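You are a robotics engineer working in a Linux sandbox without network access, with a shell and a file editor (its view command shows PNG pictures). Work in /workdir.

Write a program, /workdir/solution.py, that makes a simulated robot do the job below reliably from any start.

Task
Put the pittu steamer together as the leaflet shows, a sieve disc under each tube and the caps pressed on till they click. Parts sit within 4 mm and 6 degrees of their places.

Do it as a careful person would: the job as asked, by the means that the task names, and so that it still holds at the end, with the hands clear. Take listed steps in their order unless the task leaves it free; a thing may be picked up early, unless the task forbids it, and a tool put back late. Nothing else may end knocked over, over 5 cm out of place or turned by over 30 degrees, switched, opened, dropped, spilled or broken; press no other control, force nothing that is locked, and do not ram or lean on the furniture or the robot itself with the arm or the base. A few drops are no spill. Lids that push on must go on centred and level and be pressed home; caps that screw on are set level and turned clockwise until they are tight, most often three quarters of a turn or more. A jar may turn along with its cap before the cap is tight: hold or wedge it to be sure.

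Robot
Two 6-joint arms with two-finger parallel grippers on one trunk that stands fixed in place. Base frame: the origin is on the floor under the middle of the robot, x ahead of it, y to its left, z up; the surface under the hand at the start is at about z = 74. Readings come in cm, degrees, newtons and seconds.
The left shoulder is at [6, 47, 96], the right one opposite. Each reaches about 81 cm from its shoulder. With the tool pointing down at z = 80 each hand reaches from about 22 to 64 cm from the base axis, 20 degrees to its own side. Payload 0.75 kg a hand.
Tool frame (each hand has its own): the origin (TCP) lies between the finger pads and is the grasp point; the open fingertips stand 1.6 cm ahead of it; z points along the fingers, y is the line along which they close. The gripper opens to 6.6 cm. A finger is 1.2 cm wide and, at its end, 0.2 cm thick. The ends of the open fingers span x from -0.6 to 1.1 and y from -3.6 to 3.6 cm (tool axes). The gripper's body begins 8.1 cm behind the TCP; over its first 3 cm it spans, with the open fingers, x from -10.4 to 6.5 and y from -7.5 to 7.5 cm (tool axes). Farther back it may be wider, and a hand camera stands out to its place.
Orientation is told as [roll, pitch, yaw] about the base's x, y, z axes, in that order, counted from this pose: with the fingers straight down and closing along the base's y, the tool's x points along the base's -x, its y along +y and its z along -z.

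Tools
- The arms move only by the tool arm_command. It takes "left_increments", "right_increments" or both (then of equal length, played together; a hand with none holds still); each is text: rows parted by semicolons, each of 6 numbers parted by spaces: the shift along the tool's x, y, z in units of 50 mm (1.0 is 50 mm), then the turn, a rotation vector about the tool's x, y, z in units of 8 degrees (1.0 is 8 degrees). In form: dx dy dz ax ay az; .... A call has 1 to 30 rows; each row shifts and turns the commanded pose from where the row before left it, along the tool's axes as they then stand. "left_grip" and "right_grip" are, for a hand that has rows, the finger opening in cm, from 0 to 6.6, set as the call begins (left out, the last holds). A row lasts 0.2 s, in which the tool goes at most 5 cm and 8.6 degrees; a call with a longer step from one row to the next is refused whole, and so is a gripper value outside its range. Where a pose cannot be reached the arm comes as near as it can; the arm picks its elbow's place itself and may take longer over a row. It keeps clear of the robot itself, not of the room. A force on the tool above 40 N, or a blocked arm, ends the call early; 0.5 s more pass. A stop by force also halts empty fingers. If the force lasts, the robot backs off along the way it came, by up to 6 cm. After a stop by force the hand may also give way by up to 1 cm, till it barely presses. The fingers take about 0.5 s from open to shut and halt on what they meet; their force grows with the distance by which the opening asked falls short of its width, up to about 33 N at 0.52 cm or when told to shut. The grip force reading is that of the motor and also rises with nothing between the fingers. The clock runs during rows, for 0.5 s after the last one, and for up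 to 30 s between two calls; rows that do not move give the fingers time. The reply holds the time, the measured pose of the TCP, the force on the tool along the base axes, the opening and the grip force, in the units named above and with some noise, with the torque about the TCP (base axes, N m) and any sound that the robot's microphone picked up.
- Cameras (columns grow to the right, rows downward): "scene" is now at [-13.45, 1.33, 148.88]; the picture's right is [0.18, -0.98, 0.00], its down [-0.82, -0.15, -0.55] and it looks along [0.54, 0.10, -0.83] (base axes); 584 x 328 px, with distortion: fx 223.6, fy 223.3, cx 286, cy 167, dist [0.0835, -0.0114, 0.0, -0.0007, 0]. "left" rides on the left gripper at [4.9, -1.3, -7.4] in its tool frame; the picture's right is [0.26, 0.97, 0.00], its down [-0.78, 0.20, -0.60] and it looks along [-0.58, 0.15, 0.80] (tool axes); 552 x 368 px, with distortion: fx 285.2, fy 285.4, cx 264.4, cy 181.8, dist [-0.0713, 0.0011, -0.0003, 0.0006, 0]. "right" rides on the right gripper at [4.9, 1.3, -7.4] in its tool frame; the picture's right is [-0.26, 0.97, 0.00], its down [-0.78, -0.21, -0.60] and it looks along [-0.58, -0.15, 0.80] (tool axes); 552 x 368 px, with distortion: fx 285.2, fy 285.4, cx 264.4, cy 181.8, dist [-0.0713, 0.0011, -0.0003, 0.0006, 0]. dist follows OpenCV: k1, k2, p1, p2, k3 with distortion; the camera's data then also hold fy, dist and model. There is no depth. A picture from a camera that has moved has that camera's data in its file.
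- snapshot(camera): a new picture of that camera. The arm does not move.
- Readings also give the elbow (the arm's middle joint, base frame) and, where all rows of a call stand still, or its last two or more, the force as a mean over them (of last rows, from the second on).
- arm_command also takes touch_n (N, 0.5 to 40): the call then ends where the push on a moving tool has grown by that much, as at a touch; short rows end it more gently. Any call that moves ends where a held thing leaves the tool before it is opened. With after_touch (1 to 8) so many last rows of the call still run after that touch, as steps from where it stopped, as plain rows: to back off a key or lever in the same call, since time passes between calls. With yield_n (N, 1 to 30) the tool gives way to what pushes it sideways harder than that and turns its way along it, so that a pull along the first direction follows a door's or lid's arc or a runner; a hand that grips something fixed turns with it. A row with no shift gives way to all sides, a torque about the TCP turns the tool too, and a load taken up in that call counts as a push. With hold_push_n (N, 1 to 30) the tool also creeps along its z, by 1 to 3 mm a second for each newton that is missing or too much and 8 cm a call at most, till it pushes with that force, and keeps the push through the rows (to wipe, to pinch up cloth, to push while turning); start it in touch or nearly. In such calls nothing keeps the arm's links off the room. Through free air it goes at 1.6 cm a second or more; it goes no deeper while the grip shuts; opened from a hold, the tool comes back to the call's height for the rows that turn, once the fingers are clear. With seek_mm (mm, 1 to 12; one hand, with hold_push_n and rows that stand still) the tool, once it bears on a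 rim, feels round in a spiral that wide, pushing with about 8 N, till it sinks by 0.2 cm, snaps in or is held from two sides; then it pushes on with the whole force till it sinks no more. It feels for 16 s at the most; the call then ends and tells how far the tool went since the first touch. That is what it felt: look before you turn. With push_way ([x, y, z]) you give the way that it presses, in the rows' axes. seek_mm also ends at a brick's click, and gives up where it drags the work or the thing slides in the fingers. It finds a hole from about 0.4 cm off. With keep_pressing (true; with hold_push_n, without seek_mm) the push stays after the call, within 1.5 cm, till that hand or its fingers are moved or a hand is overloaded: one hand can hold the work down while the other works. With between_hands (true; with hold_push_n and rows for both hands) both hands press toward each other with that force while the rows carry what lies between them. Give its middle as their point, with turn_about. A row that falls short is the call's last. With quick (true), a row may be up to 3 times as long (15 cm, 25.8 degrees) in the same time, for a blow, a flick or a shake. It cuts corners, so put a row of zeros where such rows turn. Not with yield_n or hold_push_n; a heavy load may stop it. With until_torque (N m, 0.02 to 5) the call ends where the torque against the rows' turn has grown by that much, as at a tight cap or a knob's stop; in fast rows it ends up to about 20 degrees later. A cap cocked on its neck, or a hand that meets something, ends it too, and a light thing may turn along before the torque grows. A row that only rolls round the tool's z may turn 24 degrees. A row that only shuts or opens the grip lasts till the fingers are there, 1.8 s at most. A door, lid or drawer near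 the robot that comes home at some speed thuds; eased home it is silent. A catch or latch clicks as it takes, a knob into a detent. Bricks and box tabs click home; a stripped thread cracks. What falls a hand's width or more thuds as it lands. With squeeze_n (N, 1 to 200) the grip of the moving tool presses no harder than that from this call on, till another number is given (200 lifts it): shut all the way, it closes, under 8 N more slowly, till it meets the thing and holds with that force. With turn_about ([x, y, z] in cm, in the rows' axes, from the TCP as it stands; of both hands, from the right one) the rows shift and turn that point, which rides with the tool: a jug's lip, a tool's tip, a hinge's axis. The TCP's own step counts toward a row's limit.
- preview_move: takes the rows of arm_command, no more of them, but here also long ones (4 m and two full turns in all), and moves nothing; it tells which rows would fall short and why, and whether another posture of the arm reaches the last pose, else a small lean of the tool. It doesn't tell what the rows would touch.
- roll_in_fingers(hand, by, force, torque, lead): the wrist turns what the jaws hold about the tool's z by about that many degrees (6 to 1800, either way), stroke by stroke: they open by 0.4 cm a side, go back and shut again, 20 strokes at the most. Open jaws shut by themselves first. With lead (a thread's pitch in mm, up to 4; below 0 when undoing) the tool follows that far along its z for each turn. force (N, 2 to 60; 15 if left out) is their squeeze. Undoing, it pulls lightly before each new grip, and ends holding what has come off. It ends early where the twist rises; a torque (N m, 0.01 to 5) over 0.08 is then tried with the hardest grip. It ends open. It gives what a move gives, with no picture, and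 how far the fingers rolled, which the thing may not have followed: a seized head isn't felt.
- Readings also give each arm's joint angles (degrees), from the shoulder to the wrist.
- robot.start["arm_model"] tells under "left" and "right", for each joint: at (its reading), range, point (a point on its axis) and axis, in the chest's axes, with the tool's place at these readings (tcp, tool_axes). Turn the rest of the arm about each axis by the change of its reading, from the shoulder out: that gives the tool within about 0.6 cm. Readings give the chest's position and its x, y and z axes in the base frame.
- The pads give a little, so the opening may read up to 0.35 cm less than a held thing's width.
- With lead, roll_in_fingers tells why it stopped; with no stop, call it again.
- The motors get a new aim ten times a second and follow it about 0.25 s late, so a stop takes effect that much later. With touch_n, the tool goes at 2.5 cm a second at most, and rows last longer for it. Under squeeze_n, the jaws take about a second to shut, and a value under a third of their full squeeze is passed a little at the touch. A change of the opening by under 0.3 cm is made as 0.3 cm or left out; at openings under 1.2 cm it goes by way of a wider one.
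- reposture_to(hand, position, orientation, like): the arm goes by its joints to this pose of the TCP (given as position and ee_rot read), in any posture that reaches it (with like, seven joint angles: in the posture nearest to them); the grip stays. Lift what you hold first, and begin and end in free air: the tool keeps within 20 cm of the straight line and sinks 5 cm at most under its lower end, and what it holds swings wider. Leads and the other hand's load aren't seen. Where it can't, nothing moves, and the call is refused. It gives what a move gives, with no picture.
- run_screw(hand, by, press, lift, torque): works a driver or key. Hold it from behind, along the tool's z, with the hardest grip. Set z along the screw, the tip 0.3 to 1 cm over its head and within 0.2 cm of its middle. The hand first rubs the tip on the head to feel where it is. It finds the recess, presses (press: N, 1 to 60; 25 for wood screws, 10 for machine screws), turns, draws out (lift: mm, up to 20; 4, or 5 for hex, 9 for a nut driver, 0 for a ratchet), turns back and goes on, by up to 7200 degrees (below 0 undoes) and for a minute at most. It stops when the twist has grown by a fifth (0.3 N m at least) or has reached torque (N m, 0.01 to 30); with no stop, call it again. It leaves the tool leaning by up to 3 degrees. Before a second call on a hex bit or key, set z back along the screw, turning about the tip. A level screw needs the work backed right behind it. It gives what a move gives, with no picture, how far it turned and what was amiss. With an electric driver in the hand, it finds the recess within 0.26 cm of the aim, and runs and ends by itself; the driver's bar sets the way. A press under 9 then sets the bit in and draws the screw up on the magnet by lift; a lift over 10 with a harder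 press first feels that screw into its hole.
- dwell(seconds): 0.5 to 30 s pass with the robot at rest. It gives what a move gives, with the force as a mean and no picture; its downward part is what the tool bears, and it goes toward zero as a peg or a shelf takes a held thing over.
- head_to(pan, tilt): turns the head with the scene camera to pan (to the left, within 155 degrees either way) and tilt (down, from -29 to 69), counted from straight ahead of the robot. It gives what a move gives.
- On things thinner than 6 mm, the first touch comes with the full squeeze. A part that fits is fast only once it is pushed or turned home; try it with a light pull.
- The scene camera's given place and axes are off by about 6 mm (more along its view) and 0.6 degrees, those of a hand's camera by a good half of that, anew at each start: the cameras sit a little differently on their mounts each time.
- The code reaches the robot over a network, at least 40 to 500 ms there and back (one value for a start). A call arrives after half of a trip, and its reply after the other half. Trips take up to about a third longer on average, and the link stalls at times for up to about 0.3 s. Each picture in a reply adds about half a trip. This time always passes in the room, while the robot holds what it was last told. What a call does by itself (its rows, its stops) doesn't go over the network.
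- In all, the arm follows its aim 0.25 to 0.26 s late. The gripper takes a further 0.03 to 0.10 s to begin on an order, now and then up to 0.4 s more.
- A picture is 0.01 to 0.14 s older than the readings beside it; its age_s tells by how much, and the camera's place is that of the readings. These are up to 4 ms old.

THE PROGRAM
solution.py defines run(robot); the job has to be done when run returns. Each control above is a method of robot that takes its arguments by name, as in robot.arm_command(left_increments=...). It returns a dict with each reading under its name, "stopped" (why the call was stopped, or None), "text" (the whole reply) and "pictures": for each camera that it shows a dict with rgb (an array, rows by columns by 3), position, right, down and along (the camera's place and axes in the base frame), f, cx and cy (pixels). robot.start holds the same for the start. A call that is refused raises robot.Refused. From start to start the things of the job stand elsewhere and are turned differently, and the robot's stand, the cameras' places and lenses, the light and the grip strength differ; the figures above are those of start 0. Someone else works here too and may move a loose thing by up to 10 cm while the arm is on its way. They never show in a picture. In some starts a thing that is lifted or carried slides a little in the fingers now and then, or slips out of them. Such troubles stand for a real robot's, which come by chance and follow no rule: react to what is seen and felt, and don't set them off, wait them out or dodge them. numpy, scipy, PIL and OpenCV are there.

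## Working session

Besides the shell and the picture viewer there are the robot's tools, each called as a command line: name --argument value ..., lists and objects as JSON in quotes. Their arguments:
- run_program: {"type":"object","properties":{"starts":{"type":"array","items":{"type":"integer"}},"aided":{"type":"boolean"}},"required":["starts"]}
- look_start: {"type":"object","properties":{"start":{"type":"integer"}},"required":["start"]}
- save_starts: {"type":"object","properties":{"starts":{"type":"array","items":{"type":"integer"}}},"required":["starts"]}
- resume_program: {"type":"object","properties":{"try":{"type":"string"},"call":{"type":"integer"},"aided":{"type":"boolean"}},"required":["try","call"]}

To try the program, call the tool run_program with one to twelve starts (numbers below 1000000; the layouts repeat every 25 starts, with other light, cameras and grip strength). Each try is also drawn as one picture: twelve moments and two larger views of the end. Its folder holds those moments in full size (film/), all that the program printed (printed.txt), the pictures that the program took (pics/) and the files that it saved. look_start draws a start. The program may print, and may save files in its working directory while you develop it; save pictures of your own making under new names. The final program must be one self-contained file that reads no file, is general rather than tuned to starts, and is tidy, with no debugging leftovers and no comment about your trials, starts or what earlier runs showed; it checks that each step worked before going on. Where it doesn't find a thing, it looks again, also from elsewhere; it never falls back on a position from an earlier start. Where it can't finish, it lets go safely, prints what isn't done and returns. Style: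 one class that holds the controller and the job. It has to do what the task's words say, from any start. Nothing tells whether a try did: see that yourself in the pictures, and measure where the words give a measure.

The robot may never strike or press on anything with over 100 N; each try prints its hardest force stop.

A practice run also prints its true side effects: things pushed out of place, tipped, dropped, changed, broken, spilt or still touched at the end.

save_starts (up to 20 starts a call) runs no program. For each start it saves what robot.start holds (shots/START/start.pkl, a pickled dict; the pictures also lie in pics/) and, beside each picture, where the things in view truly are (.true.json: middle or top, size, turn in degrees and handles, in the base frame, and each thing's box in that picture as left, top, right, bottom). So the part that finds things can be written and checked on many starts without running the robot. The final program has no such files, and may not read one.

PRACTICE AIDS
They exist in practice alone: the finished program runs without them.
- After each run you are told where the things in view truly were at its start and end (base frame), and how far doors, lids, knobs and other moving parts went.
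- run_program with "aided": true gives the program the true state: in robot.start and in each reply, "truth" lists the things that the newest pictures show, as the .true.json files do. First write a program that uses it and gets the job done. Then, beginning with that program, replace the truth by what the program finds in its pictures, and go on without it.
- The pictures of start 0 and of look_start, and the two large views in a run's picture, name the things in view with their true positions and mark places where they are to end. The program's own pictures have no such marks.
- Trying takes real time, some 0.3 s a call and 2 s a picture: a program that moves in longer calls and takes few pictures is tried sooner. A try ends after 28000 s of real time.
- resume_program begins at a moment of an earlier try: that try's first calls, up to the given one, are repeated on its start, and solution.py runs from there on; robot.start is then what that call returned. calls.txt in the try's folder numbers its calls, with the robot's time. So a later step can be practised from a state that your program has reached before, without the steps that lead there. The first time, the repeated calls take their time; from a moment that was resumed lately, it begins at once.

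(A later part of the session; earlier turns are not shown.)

```bash
cd /workdir; ls; wc -l src/*; cat build.sh; cat src/z_dev.py
```

```text
build.sh
kin.py
lib0.py
lib1.py
mont.py
pics
runs
shots
solution.py
src
src_v1
src_v2
src_v3
start0
tmp
vis0.py
vis1.py
  440 src/a_geom.py
  318 src/b_see.py
  343 src/c_move.py
  338 src/d_job.py
   83 src/z_dev.py
 1522 total
cd /workdir; cat src/a_geom.py src/b_see.py src/c_move.py src/d_job.py src/z_dev.py > solution.py; python3 -c "import solution"


import pickle, copy, traceback, time
np.set_printoptions(precision=2, suppress=True, linewidth=200)
NAME={'steamer pot':'pot','steamer lid':'lid','valve weight':'valve','sieve disc':'disc','pittu tube':'tube','tube cap':'cap'}
DROP=1; DROP_KINDS=['valve','disc','disc','tube','tube','tube','cap','cap','cap','lid']
SteamerJob.note=lambda *a:None
class Spy:
    def __init__(s,r): s.r=r; s.start=r.start; s.Refused=getattr(r,'Refused',Exception); s.n=0; s.truth=None; s.say=None
    def __getattr__(s,k):
        def f(**a):
            s.n+=1; o=getattr(s.r,k)(**a)
            if k=='snapshot':
                s.truth=o.get('truth'); s.pic={a:b for a,b in o['pictures'][a['camera']].items() if a!='rgb'}
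            extra=[l for l in o['text'].split('\n') if not l.split(':')[0].startswith(('left_','right_','chest','head p')) and not l.startswith('t:') and l.strip() and 'joints allow' not in l and (k!='snapshot' or 'heard' in l)]
            if o.get('stopped') or extra: s.say('  REPLY',k,o.get('stopped'),' | '.join(extra)[:400],o.get('left_width'),o.get('right_width'))
            return o
        return f
class Dev(SteamerJob):
    def __init__(s,robot):
        s.out=open('log.txt','w'); s.looks=[]; s.maps=[]; s.raw=[]; s.dropped=[]; s.drop_at=None
        s.rng=np.random.default_rng(int(abs(sum(robot.start['left_position'])*1000+robot.start['pictures']['scene']['f']*100))); s.drop_kind=s.rng.choice(DROP_KINDS)
        super().__init__(Spy(robot)); s.robot.say=s.note
    def note(s,w,*a):
        if w=='fit': a=[' '.join('%s %.2f/%.1f'%(k,m or 0,sh) for k,m,sh in a[0])]
        if w=='plan': a=[a[0]]+['%s=%s'%(k,np.round(v/DEG) if k in('tilt','take','put') else np.round(v,1) if k in('cost','target','source') else v) for k,v in a[1].items()]+['cpu %.0f'%time.process_time()]
        if w=='grip': a=list(a)+[s.friction[h].band/DEG for h in HANDS]
        print('%3d'%s.robot.n,w,*[round(float(x),2) if isinstance(x,float) else x for x in a],file=s.out,flush=True)
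    def play(s,hand,joints,leads,grip=None,contact=False):
        f=s.friction[hand]; r=dict(n=s.robot.n,hand=hand,q0=s.q[hand].copy(),lag0=f.lag.copy(),band=f.band.copy(),joints=np.array(joints),leads=np.array(leads),contact=contact,grip=grip,held=getattr(s.held(hand),'kind',None),F0=s.reading[hand+'_ft_force'],T0=s.reading[hand+'_wrist_torque'])
        part=s.held(hand)
        if DROP and part is not None and not contact and part.kind==s.drop_kind and s.drop_at is not None:
            P=np.array([forward(hand,q)[:3,3] for q in [s.q[hand],*joints]]); way=np.linalg.norm(np.diff(P,axis=0),axis=1).cumsum()
            if way[-1]>s.drop_at:
                k=int(np.searchsorted(way,s.drop_at)); s.drop_at=None
                super().play(hand,joints[:k+1],leads[:k+1],grip,contact)
                s.note('DROP',part.kind,s.place(part),'from pot %.1f'%np.hypot(*(s.place(part)-s.place(s.pot))[:2]))
                s.set_grip(hand,min(6.6,s.reading[hand+'_width']+0.8)); s.robot.dwell(seconds=1); s.set_grip(hand,0); s.dropped.append(part)
                raise RuntimeError('dropped')
            s.drop_at-=way[-1]
        s.raw.append(r)
        super().play(hand,joints,leads,grip,contact)
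        r.update(q1=s.q[hand].copy(),lag1=f.lag.copy(),F=s.reading[hand+'_ft_force'],T=s.reading[hand+'_wrist_torque'])
    def carry(s,plan,*a):
        s.drop_at=None
        if DROP and not any(p is plan.part for p in s.dropped) and getattr(plan,'final',0):
            s.drop_at=s.rng.uniform(0.15,1)*(np.linalg.norm((plan.target-plan.source)[:2])+plan.target[2]-TABLE+14)
        return super().carry(plan,*a)
    def find_all(s):
        lost=[p for p in s.dropped if p.lost]
        if DROP==1 and lost:
            try: s.look_around(lost[0])
            except RuntimeError as e: s.note('lookfail',e)
            s.park('left'); s.park('right'); s.look('scene')
            s.note('FELL',lost[0].kind,'found' if not lost[0].lost else 'NOT found',[(t['centre'],t['tilt']) for t in s.robot.truth if NAME.get(t['name'])==lost[0].kind],'pot',s.place(s.pot))
            if lost[0].lost:
                s.survey((0,0,0,0)); raise KeyError('stop')
        super().find_all()
    def map_table(s,views):
        super().map_table(views); s.maps.append((len(s.looks),s.leeway.astype('f2'),s.clutter.astype('f2')))
    def look(s,camera,*a,**k):
        pre=pickle.dumps({k:v for k,v in vars(s).items() if k not in('out','looks','robot','reading','maps','clutter','leeway','raw','view','dropped','rng')})
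        v=super().look(camera,*a,**k)
        s.looks.append(dict(n=s.robot.n,cam=camera,pre=pre,pic=s.robot.pic,truth=s.robot.truth,args=(a,k),reading={k:v for k,v in s.reading.items() if k not in('pictures','arm_model','truth')},post=[(p.kind,None if p.base is None else s.pose(p),p.lost,p.seen,p.seat,p.parent if p.parent in HANDS else None) for p in s.parts]))
        lost=[p.kind for p in s.parts if p.lost and p.base is not None]
        if lost: s.note('  LOST',lost)
        if s.robot.truth and not s.lid.lost:
            T=[t for t in s.robot.truth if t['name'] in NAME]; o=[]
            for p in s.parts:
                c=[t for t in T if NAME[t['name']]==p.kind]
                if p.base is None or not c or not(p.parent in HANDS or (p.parent is not None and p.seat is None) or p is s.pot): continue
                P=s.pose(p); mid=apply(P,np.array([0,0,p.shape.height/2])); t=min(c,key=lambda t:np.linalg.norm(mid-t['centre']))
                if np.linalg.norm(mid-t['centre'])<5: o.append('%s%s%s t%s/%.0f e%s'%(p.kind,'*' if p.parent in HANDS else '',t['centre'],t['tilt'],np.degrees(np.arccos(min(1,P[2,2]))),mid-t['centre']))
                if p.parent in HANDS: o.append('in%s'%s.foot(p.parent))
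            odd=['%s%s t%s'%(NAME[t['name']],t['centre'],t['tilt']) for t in T if t['tilt']>8]
            s.note('  true',' '.join(o),*(['ODD']+odd if odd else []))
        return v
def run(robot):
    j=Dev(robot)
    try: j.do(); j.note('DONE'); print('done')
    except Exception: j.note('EXC',traceback.format_exc()); print(traceback.format_exc()[-150:])
    finally:
        pickle.dump(dict(looks=j.looks,maps=j.maps,raw=j.raw),open('looks.pkl','wb')); print('cpu %.0f'%time.process_time())
```

```bash
cd /workdir; cat src/a_geom.py
```

```text
"""Puts the pittu steamer together: lid, valve weight, sieve discs, tubes and caps.

Lengths are in cm, angles in radians, poses are 4 x 4 matrices. One Kalman filter holds the
errors of the arms and cameras together with the poses of the parts; it is fed by fitting the
parts' outlines to the edges in each picture.
"""
import re
from contextlib import suppress
from types import SimpleNamespace

import cv2
import numpy as np
from scipy.ndimage import distance_transform_edt, map_coordinates
from scipy.optimize import least_squares
from scipy.spatial.transform import Rotation

DEG = np.pi / 180
TABLE = 74.0
HANDS = ("left", "right")
SIDE = {"left": -1, "right": 1}
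SHOULDER = {"left": np.array([6.0, 47.0, 96.0]), "right": np.array([6.0, -47.0, 96.0])}
DOWN = np.diag([-1.0, 1.0, -1.0])
OPEN = 6.6
PINCH = np.array([0.3, 0.0, 1.0])  # middle of the finger pads, tool frame
STICTION = np.array([0.27, 0.58, 0.34, 0.11, 0.11, 0.28]) * DEG  # usual lag of each joint as it breaks loose
STIFFNESS = np.array([80, 300, 260, 60, 110, 30]) * 100  # of each joint, N cm to the radian
WANDER = np.array([0.06, 0.08, 0.10, 0.20, 0.20, 0.20]) * DEG  # joint errors that change with posture
GREY, ORANGE, RED, EITHER = range(4)  # layers of a picture; the last is grey with edges of either sign
PLATFORM = (-982, 0, 1000, 84)  # what the arms stand on, as a column (x, y, radius, top)
GRID = np.array([14, -62, TABLE]), (72, 128, 34)  # corner and size of the table's map, in cells of 1 cm


# ---------------------------------------------------------------- poses and arm kinematics

def turn(vector):
    return cv2.Rodrigues(np.asarray(vector, float))[0]


def rot_y(angle):
    c, s = np.cos(angle), np.sin(angle)
    return np.array([[c, 0, s], [0, 1, 0], [-s, 0, c]])


def rot_z(angle):
    c, s = np.cos(angle), np.sin(angle)
    return np.array([[c, -s, 0], [s, c, 0], [0, 0, 1]])


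def rotvec(matrix):
    return Rotation.from_matrix(matrix).as_rotvec()


def frame(place=(0, 0, 0), axes=np.eye(3)):
    pose = np.eye(4)
    pose[:3, :3], pose[:3, 3] = axes, place
    return pose


def nudge(error, pivot=np.zeros(3)):
    """Pose that shifts by error[:3] and turns by error[3:] about the pivot."""
    axes = turn(error[3:])
    return frame(error[:3] + pivot - axes @ pivot, axes)


def raised(pose, height):
    return frame((0, 0, height)) @ pose


def apply(pose, points):
    return points @ pose[:3, :3].T + pose[:3, 3]


def unit(vectors):
    return vectors / np.maximum(np.linalg.norm(vectors, axis=-1, keepdims=True), 1e-9)


def bearing(hand, place):
    offset = place[:2] - SHOULDER[hand][:2]
    return np.arctan2(offset[1], offset[0])


def tool_axes(heading, tilt):
    """Fingers pointing down, leaning out toward the heading by tilt, closing level."""
    return rot_z(heading) @ rot_y(-tilt) @ DOWN


def forward(hand, q):
    side = SIDE[hand]
    upper = rot_z(side * q[0]) @ rot_y(q[1])
    fore = upper @ rot_y(q[2])
    axes = fore @ rot_z(side * q[3]) @ rot_y(q[4]) @ rot_z(side * q[5])
    return frame(SHOULDER[hand] + upper @ [5.96, 0, 30] + 30 * fore[:, 2] + 19.97 * axes[:, 2], axes)


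def inverse(hand, pose):
    """Joint angles for a tool pose; the arm is stretched where the pose is out of reach."""
    side, upper, crank = SIDE[hand], np.hypot(5.96, 30), np.arctan2(5.96, 30)
    wrist = pose[:3, 3] - 19.97 * pose[:3, 2] - SHOULDER[hand]
    waist = np.arctan2(wrist[1], wrist[0])
    bend = np.arccos(np.clip((wrist @ wrist - upper ** 2 - 900) / (60 * upper), -1, 1))
    shoulder = (np.arctan2(np.hypot(*wrist[:2]), wrist[2]) - crank
                - np.arctan2(30 * np.sin(bend), upper + 30 * np.cos(bend)))
    rest = (rot_z(waist) @ rot_y(shoulder + bend + crank)).T @ pose[:3, :3]
    return np.array([side * waist, shoulder, bend + crank, side * np.arctan2(rest[1, 2], rest[0, 2]),
                     np.arccos(np.clip(rest[2, 2], -1, 1)), side * np.arctan2(rest[2, 1], -rest[2, 0])])


def jacobian(hand, q, point):
    """Shift of a point of the tool frame for a turn of each joint."""
    place = apply(forward(hand, q), point)
    return np.array([apply(forward(hand, q + 1e-5 * step), point) - place for step in np.eye(6)]).T / 1e-5


# ---------------------------------------------------------------- shapes of the parts

def edge(arc, z, r, sign, layer=GREY, rounding=0.0, at=(0.0, 0.0), thin=0.0, weight=1.0):
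    """A circle about the z axis ('all', or its 'near' or 'far' half) or the two 'sides' of a
    cylinder. sign is 1 where the picture's layer falls outward, -1 where it rises."""
    return SimpleNamespace(arc=arc, z=z, r=r, sign=sign, layer=layer, rounding=rounding, at=np.array(at), thin=thin,
                           weight=weight if sign else 0.3, telling=weight * abs(sign),
                           on_wood=sign == 1 and layer == GREY and not thin)


def rim(z, outer, inner, at=(0.0, 0.0)):
    """The two edges of a thin bright rim."""
    return [edge("all", z, (outer + inner) / 2, sign, at=at, thin=(outer - inner) / 2) for sign in (1, -1)]


SOCKETS = [5.1 * np.array([np.cos(a), np.sin(a)]) for a in np.arange(3) * 120 * DEG]
# face: height of the outline that is looked for; proof: match needed to believe a new find;
# solids: upright hollow cylinders (x, y, bottom, top, outer radius, inner radius)
SHAPES = {
    "pot": SimpleNamespace(
        count=1, radius=9.3, height=8.8, face=8.8, proof=0.55,
        edges=rim(8.8, 8.47, 8.18),
        solids=[(0, 0, 0, 8.8, 8.49, 8.16), (0, 0, 1, 7, 9.2, 8.16)]),
    "lid": SimpleNamespace(
        count=1, radius=8.8, height=6.0, face=1.1, proof=0.55,
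        edges=[edge("all", 1.07, 8.81, 1), edge("near", 1.19, 0.86, -1), edge("far", 4.6, 0.86, -1),
               edge("sides", (1.3, 4.4), 0.86, -1)]
        + [e for at in SOCKETS for e in rim(2.94, 2.8, 2.6, at) + [edge("all", 1.18, 0.63, -1, at=at)]],
        solids=[(0, 0, 0.9, 1.1, 8.8, 0), (0, 0, 1, 4.5, 0.86, 0), (0, 0, 4, 5.9, 0.3, 0)]
        + [(*at, 1, 2.94, 2.82, 2.58) for at in SOCKETS]),
    "valve": SimpleNamespace(
        count=1, radius=1.1, height=2.4, face=1.9, proof=0.8,
        edges=[edge("near", 1.42, 1.1, 1, RED), edge("far", 2.4, 1.1, 1, RED, 0.53),
               edge("sides", (1.42, 1.87), 1.1, 1, RED)],
        solids=[(0, 0, 0, 2.1, 1.1, 0)]),
    "disc": SimpleNamespace(
        count=3, radius=2.4, height=2.4, face=0.2, proof=0.8,
        edges=[edge("all", 0.2, 2.38, 1), edge("sides", (0.4, 2.1), 0.59, 0),
               edge("far", 2.4, 0.59, 0, rounding=0.1)],
        solids=[(0, 0, 0, 0.2, 2.38, 0), (0, 0, 0, 2.4, 0.59, 0)]),
    "tube": SimpleNamespace(
        count=3, radius=2.65, height=12.5, face=12.5, proof=0.55,
        edges=[*rim(12.5, 2.41, 2.21),
               edge("sides", (9.8, 12.3), 2.42, 0), edge("sides", (3.25, 9.2), 2.58, 1, ORANGE, weight=0.2),
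               edge("near", 9.42, 2.4, -1, ORANGE, weight=0.4), edge("near", 3.04, 2.6, 1, ORANGE, weight=0.15),
               edge("near", 0, 2.42, 0), edge("sides", (0.2, 2.6), 2.42, 0)],
        solids=[(0, 0, 0, 12.5, 2.42, 2.19), (0, 0, 3.15, 9.27, 2.58, 2.19)]),
    "cap": SimpleNamespace(
        count=3, radius=2.8, height=3.4, face=1.5, proof=0.8,
        edges=[edge("all", 1.44, 2.73, 1), edge("near", 2.28, 0.75, -1),
               edge("far", 3.4, 0.75, -1, rounding=0.22), edge("sides", (2.28, 3.15), 0.75, -1),
               edge("near", 0, 2.75, 0), edge("sides", (0.1, 1.34), 2.75, 0)],
        solids=[(0, 0, 0, 1.44, 2.73, 0), (0, 0, 0, 1.84, 2.0, 0), (0, 0, 0, 2.14, 1.2, 0),
                (0, 0, 0, 3.3, 0.75, 0)]),
}


def outline(edges, eye, scale):
    """Points of the edges as seen from the eye (part frame) at scale pixels to the cm."""
    rows, density = [], scale / 3
    for index, e in enumerate(edges):
        sight = eye[:2] - e.at
        toward, half = np.arctan2(sight[1], sight[0]), np.arccos(min(1.0, e.r / max(np.hypot(*sight), 1e-6)))
        if e.arc == "sides":
            n = int(np.clip((e.z[1] - e.z[0]) * density * np.hypot(*sight) / np.linalg.norm(eye), 1, 12))
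            angle = toward + np.repeat([-half, half], n)
            z = np.tile(e.z[0] + (e.z[1] - e.z[0]) * (np.arange(n) + 0.5) / n, 2)
        else:
            low, high = {"all": (0, 2 * np.pi), "near": (-half, half), "far": (half, 2 * np.pi - half)}[e.arc]
            n = int(np.clip((high - low) * e.r * density, 3, 80))
            angle = toward + low + (high - low) * (np.arange(n) + 0.5) / n
            z = np.full(n, e.z - e.rounding)
        out = np.c_[np.cos(angle), np.sin(angle), 0 * z]
        points = np.c_[e.at + (e.r - e.rounding) * out[:, :2], z]
        along = np.tile([0, 0, 1.0], (len(z), 1)) if e.arc == "sides" else np.c_[-out[:, 1], out[:, 0], 0 * z]
        normal = unit(np.cross(along, eye - points))
        out[:, 2] = {"far": 1, "near": -1}.get(e.arc, 0)
        normal *= np.sign((normal * out).sum(1))[:, None]
        if e.thin:  # blur pushes the two edges of a thin rim apart
            points += e.sign * normal * np.cbrt((e.thin * (normal * out).sum(1)) ** 3 + (1.3 / scale) ** 3)[:, None]
        rows.append(np.c_[points + e.rounding * normal, normal, np.tile([e.sign, e.layer, index], (len(z), 1))])
    rows = np.vstack(rows)
    return rows[:, :3], rows[:, 3:6], *rows[:, 6:].T.astype(int)


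def hidden(points, eye, solids, margin=0.06):
    """Which of the points the solids hide from the eye (all in one frame)."""
    ray = eye - points
    rise = np.where(abs(ray[:, 2]) < 1e-6, 1e-6, ray[:, 2])
    covered = np.zeros(len(points), bool)
    for x, y, bottom, top, outer, inner in solids:
        enter, leave = np.sort(np.clip((np.c_[bottom + margin, top - margin] - points[:, 2:]) / rise[:, None], 0, 1)).T
        start = points[:, :2] - (x, y)
        nearest = np.clip(-(start * ray[:, :2]).sum(1) / np.maximum((ray[:, :2] ** 2).sum(1), 1e-9), enter, leave)
        least, first, last = (np.hypot(*(start + t[:, None] * ray[:, :2]).T) for t in (nearest, enter, leave))
        covered |= (leave > enter) & (least < outer - margin) & (np.maximum(first, last) > inner + margin * (inner > 0))
    return covered


# ---------------------------------------------------------------- pictures

def lens_of(picture):
    return SimpleNamespace(f=np.array([picture["f"], picture["fy"]]), c=np.array([picture["cx"], picture["cy"]]),
                           dist=np.array(picture["dist"], float), size=np.array(picture["rgb"].shape[1::-1]))


def project(lens, camera, points):
    """Pixels of the points; far outside the picture for points that the lens cannot see."""
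    local = (points - camera[:3, 3]) @ camera[:3, :3]
    depth = np.maximum(local[..., 2], 0.01)
    x, y = local[..., 0] / depth, local[..., 1] / depth
    r = np.minimum(x * x + y * y, 3)
    k1, k2, p1, p2 = lens.dist[:4]
    scale = 1 + k1 * r + k2 * r * r
    bent = [x * scale + np.clip(2 * p1 * x * y + p2 * (r + 2 * x * x), -0.1, 0.1),
            y * scale + np.clip(p1 * (r + 2 * y * y) + 2 * p2 * x * y, -0.1, 0.1)]
    return np.stack(bent, -1) * lens.f + lens.c


def project_edges(lens, camera, points, normals):
    """Pixels of edge points, and the outward normals of the edges in the picture."""
    pixels = project(lens, camera, points)
    along = project(lens, camera, points + 0.01 * unit(np.cross(normals, camera[:3, 3] - points))) - pixels
    return pixels, unit(np.stack([along[..., 1], -along[..., 0]], -1))


def sight_lines(lens, camera, pixels):
    matrix = np.array([[lens.f[0], 0, lens.c[0]], [0, lens.f[1], lens.c[1]], [0, 0, 1]])
    flat = cv2.undistortPoints(pixels.astype(float)[:, None], matrix, lens.dist)[:, 0]
    return np.c_[flat, np.ones(len(flat))] @ camera[:3, :3].T


def lookup(image, pixels, *planes):
    """Values at the nearest pixels; pixels outside the image give those of its border."""
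    column, row = np.moveaxis(np.clip(pixels + 0.5, 0, np.array(image.shape[:-3:-1]) - 1).astype(int), -1, 0)
    return image[(*planes, row, column)]


def layers_of(rgb):
    red, green, blue = cv2.split(cv2.GaussianBlur(rgb.astype(np.float32), (0, 0), 0.7))
    return np.array([(green + 2 * blue) / 450, 2 * (red - blue) / (red + blue + 30),
                     2 * (red - green) / (red + green + 30)])


def wood_of(layers, clear):
    """Where the picture has the colour of the table top."""
    red = cv2.GaussianBlur(layers[RED], (0, 0), 1.2)
    yellow = cv2.GaussianBlur(layers[ORANGE], (0, 0), 1.2) - 1.4 * red
    brown = clear & (red > 0.24)
    if not brown.any():
        return brown
    return clear & (red > 0.56 * np.median(red[brown])) & (yellow < np.median(yellow[brown]) + 0.14)


def slopes_of(layers):
    """Gradients of the layers (x, y), saturating toward unit length."""
    dy, dx = np.gradient([1.5 * np.sqrt(layers[GREY]), *layers[1:]], axis=(1, 2))
    return np.array([dx, dy]) / np.sqrt(dx * dx + dy * dy + 0.025 ** 2)


def edge_maps(slopes, clear):
    """For each layer and each of 12 directions: is there an edge within some 3 pixels? (half size)"""
    maps = []
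    for dx, dy in slopes.swapaxes(0, 1) * clear:
        for angle in np.arange(12) * 30 * DEG:
            match = np.maximum(dx * np.float32(np.cos(angle)) + dy * np.float32(np.sin(angle)), 0) ** 4
            maps.append(cv2.GaussianBlur(cv2.dilate(match, np.ones((3, 3)))[::2, ::2], (0, 0), 0.8))
    maps = np.array(maps + [np.maximum(maps[n], maps[(n + 6) % 12]) for n in range(12)])
    maps[:, [0, -1]] = maps[:, :, [0, -1]] = 0
    return maps


def edge_plane(normals, sign, layer):
    direction = np.round(np.arctan2(normals[..., 1], normals[..., 0]) / (30 * DEG)).astype(int) + 6 * (sign > 0)
    return np.where(sign, layer, EITHER) * 12 + direction % 12


def find_edges(layers, pixels, normals, sign, layer, reach, bias=1.0):
    """Offset and contrast of the best edge within reach along each normal."""
    offsets = np.arange(-reach - 1.5, reach + 1.51, 0.5)
    probes = pixels[:, None] + offsets[:, None] * normals[:, None]
    values = map_coordinates(layers, [np.repeat(layer[:, None], len(offsets), 1), probes[..., 1], probes[..., 0]],
                             order=1, mode="nearest")
    fall, offsets = values[:, :-4] - values[:, 4:], offsets[2:-2]
    fall = np.where(sign[:, None] == 0, abs(fall), sign[:, None] * fall)
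    left, middle, right = fall[:, :-2], fall[:, 1:-1], fall[:, 2:]
    peaks = np.where((middle >= right) & (middle > left), np.maximum(middle, 0), 0)
    best = np.arange(len(pixels)), (np.sqrt(peaks) * np.exp(-bias * (offsets[1:-1] / reach) ** 2)).argmax(1)
    bend = np.minimum(left[best] - 2 * middle[best] + right[best], -1e-9)
    return offsets[1:-1][best[1]] + np.clip(0.25 * (left[best] - right[best]) / bend, -0.5, 0.5), peaks[best]


def nominal_mount(hand):
    along = unit(np.array([-0.5765, -0.1525 * SIDE[hand], 0.8027]))
    down = unit(np.cross(along, [-0.2557 * SIDE[hand], 0.9668, 0]))
    return frame((4.85, 1.27 * SIDE[hand], -7.42), np.c_[np.cross(down, along), down, along])


def fit_mount(hand, pictures, width):
    """Pose of a hand's camera in the tool frame, from the edges of the open fingers."""
    lens, nominal = lens_of(pictures[0]), nominal_mount(hand)
    light = np.mean([picture["rgb"].max(2) for picture in pictures], 0)
    layers = np.log(cv2.GaussianBlur(light, (0, 0), 0.7) + 30)[None]
    back, across = np.linspace(0.3, 4, 16)[:, None], np.linspace(0.2, 0.8, 8)[:, None]
    lines = [((-0.143, 0, 1.516) + back * (-0.352, 0.095, -1), (-1, -1, 0)),
             ((-0.143, 0, 1.516) + across * (0.969, 0, 0), (0, -1, 1)),
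             ((0.826, 0.226, 1.516) + 0.8 * back * (0.201, 0.433, -1), (1, 1, 0))]
    points, normals = [], []
    for mirror in ((1, 1, 1), (1, -1, 1)):
        for line, out in lines:
            points.append((line + (0, width / 2, 0)) * mirror)
            normal = unit(np.cross(points[-1][1] - points[-1][0], nominal[:3, 3] - points[-1]))
            normals.append(normal * np.sign(normal @ np.multiply(out, mirror))[:, None])
    points, normals = np.vstack(points), np.vstack(normals)
    error, zero = np.zeros(6), np.zeros(len(points), int)
    for reach in (40, 30, 20, 12, 8, 5, 3, 2, 2):
        pixels, out = project_edges(lens, nominal @ nudge(error), points, normals)
        offset, contrast = find_edges(layers, pixels, out, zero, zero, reach, bias=0)

        def misfit(e):
            shift = ((project(lens, nominal @ nudge(e), points) - pixels) * out).sum(1)
            return np.r_[(shift - offset) * np.clip(contrast / 0.25, 0, 1), e[:3] / 0.3, e[3:] / (0.1 * DEG)]

        error = least_squares(misfit, error, loss="soft_l1", f_scale=max(0.5, reach / 6),
                              x_scale=[1, 1, 1, DEG, DEG, DEG]).x
    return nominal @ nudge(error)


def finger_mask(lens, mount, width):
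    mask = np.zeros(lens.size[::-1], np.uint8)
    blade = [(x, y, 1.55 - t) for t in np.linspace(0, 7, 12)
             for x in (-0.15 - 0.352 * t, 0.83 + 0.21 * t) for y in (0.09 * t, 0.23 + 0.44 * min(t, 5.5))]
    hub = [(2.1 * np.cos(a), y, 2.1 * np.sin(a) - 4.4) for a in np.arange(0, 360, 20) * DEG for y in (1, 4.7)]
    for solid in (blade, hub):
        for side in (-1, 1):
            corners = project(lens, mount, np.add(solid, (0, width / 2, 0)) * (1, side, 1))
            cv2.fillConvexPoly(mask, cv2.convexHull(np.int32(np.clip(corners, -2000, 2000))), 1)
    return cv2.dilate(mask, cv2.getStructuringElement(cv2.MORPH_ELLIPSE, (11, 11))) > 0


# ---------------------------------------------------------------- the hand among the things

# How each kind is handled. tip: height of the fingertips over its foot; widths: least and most opening
# when it is held; gap: opening to come and go with; depth: how far it sinks into its seat; mouth: radius
# of the seat's rim; tilt: most lean of the tool at the seat; seat: height of the seat over the table.
HANDLING = {
    "lid": SimpleNamespace(tip=3.1, widths=(1.2, 2.0), gap=3.6, depth=1.0, mouth=8.3, tilt=45, seat=8.0),
    "valve": SimpleNamespace(tip=0.8, widths=(1.6, 2.5), gap=3.9, depth=1.4, mouth=0.9, tilt=35, seat=12.8),
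    "disc": SimpleNamespace(tip=1.0, widths=(0.8, 1.25), gap=3.0, depth=1.8, mouth=2.7, tilt=20, seat=9.2),
    "tube": SimpleNamespace(tip=10.0, widths=(4.3, 5.4), gap=OPEN, depth=1.6, mouth=2.7, tilt=15, seat=9.4),
    "cap": SimpleNamespace(tip=2.42, widths=(1.25, 1.7), gap=3.4, depth=1.2, mouth=2.3, tilt=20, seat=20.7),
}
TILTS = np.arange(0, 76, 5) * DEG  # tool's lean away from the shoulder
SWINGS = np.array([-90, -65, -45, -30, -15, 0, 15, 30, 45, 65, 90]) * DEG  # tool's heading off the arm's
NO_PLAN = SimpleNamespace(cost=np.inf)


def box(xs, ys, zs):
    return np.stack(np.meshgrid(xs, ys, zs), -1).reshape(-1, 3)


def ring(radius, count):
    around = np.arange(count) * 2 * np.pi / count
    return radius * np.c_[np.cos(around), np.sin(around), 0 * around]


def hand_points(hand, width):
    """Points on the outside of a gripper, tool frame."""
    fingers = [(x, side * (width / 2 + 0.23 + 0.43 * min(t, 5.5)), 1.5 - t) for side in (-1, 1)
               for t in (0, 1.2, 2.5, 4, 5.5, 7.5) for x in (-0.15 - 0.35 * t, 0.83 + 0.2 * t)]
    hubs = box((-2, 2), np.array([-1, 1]) * (width / 2 + 4.6), (-3,))
    return np.vstack([fingers, hubs, box((3.3, 6.4), 1.27 * SIDE[hand] + np.array([-1.5, 1.5]), (-5.9, -9)),
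                      box((-3.5, 0, 3.5), np.linspace(-7.5, 7.5, 7), (-8.1, -11)),
                      box((-10.4, -7), (-2.3, 0, 2.3), (-8.1, -13)), box((-4, 0, 4), (-3, 3), (-14, -18, -22))])


def forearm_points(hand, q):
    upper = rot_z(SIDE[hand] * q[0]) @ rot_y(q[1])
    return apply(frame(SHOULDER[hand] + upper @ [5.96, 0, 30], upper @ rot_y(q[2])),
                 box((3.5,), (-3, 0, 3), np.linspace(6, 30, 7)))


def within_reach(q, margin=0.0):
    return q[1] < (68 - margin) * DEG and q[2] > (31 + 5 * margin) * DEG


def within_limits(q, margin=0.0):
    """Also keeps the wrist from its stops, and from stretching straight."""
    return within_reach(q, margin) and 12 * DEG < q[4] < 122 * DEG and abs(q[3]) < 115 * DEG and abs(q[5]) < 170 * DEG


def clearance(points, columns):
    """Least distance from the points to upright columns (x, y, radius, top)."""
    across = np.hypot(points[:, :1] - columns[:, 0], points[:, 1:2] - columns[:, 1]) - columns[:, 2]
    return np.maximum(across, points[:, 2:] - columns[:, 3]).min(initial=20)


def sweep(hand, start, end):
    """Poses from start to end, round the shoulder, easing in and out."""
    ends = []
    for pose in (start, end):
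        heading = bearing(hand, pose[:3, 3])
        ends.append((heading, frame(axes=rot_z(-heading)) @ frame(-SHOULDER[hand]) @ pose))
    (first, near), (last, far) = ends
    twist = rotvec(near[:3, :3].T @ far[:3, :3])
    length = np.hypot(np.linalg.norm(far[:3, 3] - near[:3, 3]), (last - first) * max(near[0, 3], far[0, 3]))
    count = 2 + int(max(length / 2.6, (np.linalg.norm(twist) + abs(last - first)) / (4.6 * DEG)))
    return [frame(SHOULDER[hand], rot_z(first + t * (last - first)))
            @ frame(near[:3, 3] + t * (far[:3, 3] - near[:3, 3]), near[:3, :3] @ turn(t * twist))
            for t in (1 - np.cos(np.pi * np.arange(1, count + 1) / count)) / 2]


def grasp_pose(kind, place, heading, tilt):
    axes = tool_axes(heading, tilt)
    height = HANDLING[kind].tip + 0.52 * (np.cos(tilt) + np.sin(tilt))
    return frame(place + (0, 0, height) - axes @ PINCH, axes)


def backed(pose, distance):
    return pose @ frame((0, 0, -distance))


# Stations for looking: bearing (degrees), reach, height, swing of the tool (degrees).
PARK = (0, 26, 108, 0)
STATIONS = {"left": [(38, 26, 108, 0), (12, 24, 108, 10), (18, 48, 104, -15), (38, 50, 104, 0), (58, 48, 104, 20),
                     (60, 30, 108, -20)],
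            "right": [(58, 32, 108, -10), (58, 50, 104, 20), (40, 50, 104, 0), (25, 46, 104, 10), (35, 28, 108, 10)]}
```

```bash
cd /workdir; cat src/b_see.py
```

```text
class SteamerJob:
    """The controller (filter, camera fits, arm moves, planning) and the job itself."""

    # Filter states. An arm: joint offsets 0-5, wandering offsets 6-11, base shift 12-14,
    # sag 15-16, camera mount 17-22. The scene camera and each part: shift and turn.
    FIRST = {"left": 0, "right": 23, "scene": 46}
    ARM_SIGMA = np.r_[[3 * DEG] * 6, WANDER, [0.4] * 3, [0.3 * DEG] * 2, [0.02] * 3, [0.35 * DEG] * 3]

    def __init__(self, robot):
        self.robot, self.reading = robot, robot.start
        self.random = np.random.default_rng(0)
        kinds = [kind for kind, shape in SHAPES.items() for _ in range(shape.count)]
        self.parts = [SimpleNamespace(kind=kind, shape=SHAPES[kind], states=np.arange(6) + 52 + 6 * n, parent=None,
                                      base=None, pivot=np.zeros(3), lost=True, seen=False, missed=False, seat=None)
                      for n, kind in enumerate(kinds)]
        self.pot, self.lid, self.valve = self.parts[:3]
        self.x = np.zeros(52 + 6 * len(kinds))
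        self.cov = np.diag(np.r_[self.ARM_SIGMA, self.ARM_SIGMA, np.zeros(len(self.x) - 46)] ** 2)
        self.q = {hand: self.read_joints(hand) for hand in HANDS}
        self.friction = {hand: SimpleNamespace(lag=np.zeros(6), band=STICTION.copy(),
                                               cov=np.diag(np.r_[STICTION, STICTION / 4] ** 2)) for hand in HANDS}
        self.mount = {hand: nominal_mount(hand) for hand in HANDS}
        self.scene_camera, self.clicked, self.view, self.fetches = None, False, None, 0
        self.leeway, self.clutter = np.zeros(GRID[1][:2]), np.full(GRID[1], 20.0)

    # ------------------------------------------------------------ filter

    def read_joints(self, hand):
        axes = Rotation.from_euler("xyz", self.reading[hand + "_ee_rot"], degrees=True).as_matrix() @ DOWN
        return inverse(hand, frame(self.reading[hand + "_position"], axes))

    def joint_errors(self, hand, q, x):
        own = x[self.FIRST[hand]:]
        return own[:6] + own[6:12] + np.r_[0, own[15] * np.sin(q[1]), own[16] * np.sin(q[1] + q[2]), 0, 0, 0]

    def pose(self, thing, x=None):
        """Estimated true pose of a part, of a hand's tool, or of the base frame (None)."""
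        x = self.x if x is None else x
        if thing is None:
            return np.eye(4)
        if thing in HANDS:
            q = self.q[thing]
            return frame(x[self.FIRST[thing]:][12:15]) @ forward(thing, q + self.joint_errors(thing, q, x))
        return self.pose(thing.parent, x) @ thing.base @ nudge(x[thing.states], thing.pivot)

    def place(self, thing):
        return self.pose(thing)[:3, 3]

    def camera_pose(self, camera, x=None):
        own = (self.x if x is None else x)[self.FIRST[camera]:]
        if camera == "scene":
            return self.scene_camera @ nudge(own[:6])
        return self.pose(camera, x) @ nudge(own[17:23], PINCH) @ self.mount[camera]

    def states_of(self, thing):
        if thing is None:
            return []
        if isinstance(thing, str):
            return list(range(self.FIRST[thing], self.FIRST[thing] + (6 if thing == "scene" else 23)))
        return list(thing.states) + self.states_of(thing.parent)

    def sensitivity(self, pose_of, thing):
        """How a pose moves with each state: shift of the base frame's origin, then turn."""
        back, result = np.linalg.inv(pose_of(thing, self.x)), np.zeros((6, len(self.x)))
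        for state in self.states_of(thing):
            x = self.x.copy()
            x[state] += 1e-5
            change = pose_of(thing, x) @ back
            result[:, state] = np.r_[change[:3, 3], change[2, 1], change[0, 2], change[1, 0]] / 1e-5
        return result

    def forget(self, states, sigma):
        self.x[states] = self.cov[states] = self.cov[:, states] = 0
        self.cov[states, states] = np.square(sigma)

    def attach(self, part, parent, pose, sigma, pivot=0.0):
        """Starts a part's estimate anew; sigma: across, up, tilt and turn (degrees)."""
        part.base = np.linalg.inv(self.pose(parent)) @ pose
        part.parent, part.pivot, part.lost = parent, np.array([0, 0, pivot]), False
        self.forget(part.states, np.repeat(sigma, [2, 1, 2, 1]) * np.repeat([1, DEG], 3))

    def loosen(self, part, sigma):
        self.cov[part.states, part.states] += (np.repeat(sigma, [2, 1, 2, 1]) * np.repeat([1, DEG], 3)) ** 2

    def take_reading(self, reply):
        """Notes where the arms are now; the wandering errors fade as an arm moves."""
        self.reading = reply
        self.clicked |= bool(re.search(r"heard:.*(snap|click)", reply["text"]))
        for hand in HANDS:
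            q, states = self.read_joints(hand), self.FIRST[hand] + np.arange(6, 12)
            keep = np.exp(-abs(q - self.q[hand]).max() / (40 * DEG))
            self.x[states] *= keep
            self.cov[states] *= keep
            self.cov[:, states] *= keep
            self.cov[states, states] += WANDER ** 2 * (1 - keep ** 2)
            self.friction[hand].lag -= q - self.q[hand]
            self.q[hand] = q

    # ------------------------------------------------------------ seeing

    def take_view(self, camera):
        picture = self.robot.snapshot(camera=camera)["pictures"][camera]
        lens, layers = lens_of(picture), layers_of(picture["rgb"])
        clear = np.ones(lens.size[::-1], bool)
        if camera == "scene":
            axes = Rotation.from_matrix(np.c_[picture["right"], picture["down"], picture["along"]]).as_matrix()
            self.scene_camera = frame(picture["position"], axes)
            self.forget(self.states_of("scene"), [0.6, 0.6, 0.9] + [0.6 * DEG] * 3)
        else:
            clear = ~finger_mask(lens, self.mount[camera], self.reading[camera + "_width"])
        clear[:3] = clear[-3:] = clear[:, :3] = clear[:, -3:] = False
        slopes = slopes_of(layers)
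        return SimpleNamespace(camera=camera, lens=lens, rgb=picture["rgb"], layers=layers, slopes=slopes,
                               clear=clear, maps=edge_maps(slopes, clear), wood=wood_of(layers, clear))

    def covered(self, points, eye):
        result = np.zeros(len(points), bool)
        for part in self.parts:
            if not part.lost:
                back = np.linalg.inv(self.pose(part))
                result |= hidden(apply(back, points), apply(back, eye), part.shape.solids)
        return result

    def expect(self, view, part):
        """The edge points of a part that should show in the view."""
        camera, pose = self.camera_pose(view.camera), self.pose(part)
        eye = apply(np.linalg.inv(pose), camera[:3, 3])
        scale = view.lens.f[0] / np.linalg.norm(eye - (0, 0, part.shape.face))
        points, normals, sign, layer, index = outline(part.shape.edges, eye, scale)
        points, normals = apply(pose, points), normals @ pose[:3, :3].T
        pixels, out = project_edges(view.lens, camera, points, normals)
        shown = lookup(view.clear, pixels)
        if shown.any():
            shown[shown] = ~self.covered(points[shown], camera[:3, 3])
        weight, telling, on_wood = np.array([(e.weight, e.telling, e.on_wood) for e in part.shape.edges])[index].T
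        if part.parent is not None:
            sign = np.where(on_wood, 0, sign)
        return SimpleNamespace(points=points[shown], pixels=pixels[shown], out=out[shown], sign=sign[shown],
                               layer=layer[shown], weight=weight[shown], telling=telling[shown], scale=scale,
                               share=np.average(shown, weights=telling), count=telling[shown].sum())

    def edge_rows(self, view, seen):
        """How far each edge point moves along its normal with a shift and turn of the part."""
        camera = self.camera_pose(view.camera)
        moved = project(view.lens, camera, seen.points + 1e-3 * np.eye(3)[:, None])
        gain = ((moved - seen.pixels) * seen.out).sum(-1).T / 1e-3
        return np.c_[gain, np.cross(seen.points, gain)]

    def match(self, view, part):
        """Share of the part's expected edges that the picture shows; None if too little is in view."""
        seen = self.expect(view, part)
        if seen.count < 10:
            return None, seen
        slope = np.array([map_coordinates(s, [seen.layer, *seen.pixels.T[::-1]], order=1) for s in view.slopes]).T
        rise = (slope * seen.out).sum(1)
        agree = np.clip((np.where(seen.sign, -seen.sign * rise, abs(rise)) - 0.3) / 0.4, 0, 1)
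        offset, _ = find_edges(view.layers, seen.pixels, seen.out, seen.sign, seen.layer, 3)
        return np.average(agree * np.clip(2 - abs(offset), 0, 1), weights=seen.telling), seen

    def search(self, view, parts, states=None):
        """The best of many guessed changes of state, drawn from the spread of the camera's states
        (or of the given ones)."""
        seen = [self.expect(view, part) for part in parts]
        points, pixels, out, sign, layer = (np.concatenate([getattr(s, name)[s.telling > 0] for s in seen])
                                            for name in ("points", "pixels", "out", "sign", "layer"))
        if len(points) < 10:
            return 0
        gain = self.sensitivity(self.pose, parts[0]) - self.sensitivity(self.camera_pose, view.camera)
        cov = self.cov
        if states is not None:
            rest = np.setdiff1d(np.flatnonzero(abs(gain).max(0) * np.diag(cov)), states)
            cov, own = np.zeros_like(cov), cov[states][:, rest]
            cov[np.ix_(states, states)] = (self.cov[states][:, states]
                                           - own @ np.linalg.solve(self.cov[rest][:, rest], own.T))
        values, axes = np.linalg.eigh(gain @ cov @ gain.T)
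        spread = axes * np.sqrt(np.maximum(values, 1e-14))
        some = slice(None, None, 1 + len(points) // 150)
        points, planes = points[some], edge_plane(out, sign, layer)[some]
        camera = self.camera_pose(view.camera)
        moves = spread[:3].T[:, None] + np.cross(spread[3:].T[:, None], points)
        reach = np.abs(project(view.lens, camera, points + moves) - pixels[some]).max(2).mean(1).max()
        if reach < 1.5:
            return 0
        guesses = self.random.normal(size=(int(np.clip(15 * reach ** 2, 400, 8000)), 6)) * 1.2
        guesses[0] = 0
        for width in 0.45 * 0.7 ** np.arange(7):
            trial = project(view.lens, camera, points + np.tensordot(guesses, moves, 1))
            scores = lookup(view.maps, trial / 2, planes).mean(1) - 0.002 * (guesses ** 2).sum(1)
            best = guesses[np.argsort(-scores)[:25]]
            guesses = np.vstack([best, np.repeat(best, 24, 0) + self.random.normal(size=(600, 6)) * width])
        return cov @ gain.T @ (axes / np.sqrt(np.maximum(values, 1e-14))) @ best[0]

    def fit(self, view, parts, start=None):
        """Iterated Kalman update from the parts' edges, beginning at an offset from the estimate."""
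        prior, cov = self.x.copy(), self.cov
        if start is not None:
            self.x = prior + start
        camera_gain = self.sensitivity(self.camera_pose, view.camera)
        gains = [self.sensitivity(self.pose, part) - camera_gain for part in parts]
        for reach in (6, 4, 3, 2, 2):
            info, pull = np.zeros_like(cov), np.zeros_like(prior)
            for part, gain in zip(parts, gains):
                seen = self.expect(view, part)
                if not seen.count:
                    continue
                offset, contrast = find_edges(view.layers, seen.pixels, seen.out, seen.sign, seen.layer, reach)
                weight = seen.weight * np.clip((contrast - 0.02) / 0.1, 0, 1) / (1 + (3 * offset / reach) ** 2) / 1.5 ** 2
                rows = self.edge_rows(view, seen)
                info += gain.T @ (rows.T * weight @ rows) @ gain
                pull += gain.T @ (rows.T @ (weight * offset))
            cov = np.linalg.solve(np.eye(len(prior)) + self.cov @ info, self.cov)
            self.x = prior + cov @ (pull + info @ (self.x - prior))
        self.cov = (cov + cov.T) / 2

    def candidates(self, view, kind):
        """Likely places on the table for a part of this kind, best first."""
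        shape, camera = SHAPES[kind], self.camera_pose(view.camera)
        eye, stride = camera[:3, 3], 2 if view.camera == "scene" else 3
        rays = sight_lines(view.lens, camera, np.argwhere(view.clear[::stride, ::stride])[:, ::-1] * stride)
        rays = rays[rays[:, 2] < -0.3]
        places = eye + rays * ((TABLE + shape.face - eye[2]) / rays[:, 2:]) - (0, 0, shape.face)
        places = places[(places[:, 0] > 15) & (places[:, 0] < 82) & (abs(places[:, 1] - 5) < 62)]
        for part in self.parts:
            if not part.lost and part.parent is None:
                gap = np.hypot(*(places - self.place(part))[:, :2].T)
                places = places[gap > 0.8 * part.shape.radius + 0.5 * shape.radius]
        if not len(places):
            return []
        sight = eye - places
        typical = np.array([np.median(np.hypot(*sight[:, :2].T)) + shape.radius, 0, sight[0, 2]])
        edges = [e for e in shape.edges if e.sign and not e.at.any()]
        points, normals, sign, layer, _ = outline(edges, typical, view.lens.f[0] / np.linalg.norm(typical))
        some = np.linspace(0, len(points) - 1, min(40, len(points))).astype(int)
        facing = unit(sight[:, None, :2]) @ (1, 1j)

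        def face_eye(vectors):
            flat = facing * (vectors[some, 0] + 1j * vectors[some, 1])
            return np.stack([flat.real, flat.imag, vectors[some, 2] + 0 * flat.real], -1)

        pixels, out = project_edges(view.lens, camera, places[:, None] + face_eye(points), face_eye(normals))
        scores = (lookup(view.maps, pixels / 2, edge_plane(out, sign[some], layer[some])).sum(1)
                  / np.maximum(lookup(view.clear, pixels).sum(1), 0.7 * len(some)))
        found = []
        while len(found) < shape.count + 2 and scores.max() > 0.3:
            found.append(places[scores.argmax()])
            scores[np.hypot(*(places - found[-1])[:, :2].T) < max(shape.radius, 2)] = 0
        return found

    def stands_on_wood(self, view, part):
        camera, around = self.camera_pose(view.camera), self.place(part) + ring(part.shape.radius + 1, 24)
        pixels = project(view.lens, camera, around)
        shown = lookup(view.clear, pixels) & ~self.covered(around, camera[:3, 3])
        return lookup(view.wood, pixels)[shown].sum() >= 0.3 * shown.sum()

    def try_place(self, view, part, place):
        """Match of a part stood on the table at this place, with the state that goes with it."""
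        saved, results = (self.x, self.cov, vars(part).copy()), []
        for heading in np.arange(0, 120, 12) * DEG if part is self.lid else [0]:
            self.x, self.cov = saved[0].copy(), saved[1].copy()
            self.attach(part, None, frame(place, rot_z(heading)), (1.0, 0.03, 0.2, 10 * (part is self.lid)))
            self.fit(view, [part])
            score, seen = self.match(view, part)
            credible = score and seen.share > 0.5 and self.stands_on_wood(view, part)
            results.append((score if credible else 0, self.x, self.cov, vars(part).copy()))
        self.x, self.cov = saved[:2]
        vars(part).update(saved[2])
        return max(results, key=lambda result: result[0])

    def discover(self, view, kind):
        """Looks over the table for the lost parts of this kind."""
        lost = [part for part in self.parts if part.kind == kind and part.lost]
        for place in self.candidates(view, kind) if lost else []:
            part = min(lost, key=lambda p: 15 if p.base is None else np.linalg.norm(self.place(p) - place))
            score, *state = self.try_place(view, part, place)
            self.note("try", kind, place, score)
            if score > part.shape.proof:
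                self.x, self.cov = state[:2]
                vars(part).update(state[2], seen=True, missed=False)
                lost = [p for p in lost if p is not part]
            if not lost:
                break

    def look(self, camera):
        """Takes a picture and updates all that it shows. A part that should show plainly and does
        not is missed; on the table it is then lost, and is looked for in this and later pictures."""
        view = self.view = self.take_view(camera)
        known = [part for part in self.parts if not part.lost]
        prior, start = (self.x.copy(), self.cov.copy()), np.zeros_like(self.x)
        resting = [part for part in known if part.parent not in HANDS]
        if resting and camera != "scene":
            start += self.search(view, resting)
        self.x = prior[0] + start
        shown = [part for part in known if self.expect(view, part).count >= 10]
        for part in shown:
            self.x = prior[0] + start
            start += self.search(view, [part], part.states)
        for part in self.parts:
            part.seen = part.missed = False
        while shown:
            self.x, self.cov = prior[0].copy(), prior[1].copy()
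            self.fit(view, shown, start)
            matches = [self.match(view, part) for part in shown]
            self.note("fit", [(p.kind, m[0], m[1].share) for p, m in zip(shown, matches)])
            for part, (score, seen) in zip(shown, matches):
                part.seen = (score or 0) > 0.45
                part.missed = score is not None and score < 0.3 and seen.share > 0.5 and seen.scale > 6
            if all(part.seen for part in shown):
                break
            shown = [part for part in shown if part.seen]
        else:
            self.x, self.cov = prior
        for part in known:
            part.lost = part.missed and part.parent is None
        for kind in ("pot", "lid") if camera == "scene" else ("pot", "lid", "tube", "valve", "cap", "disc"):
            self.discover(view, kind)
        return view
```

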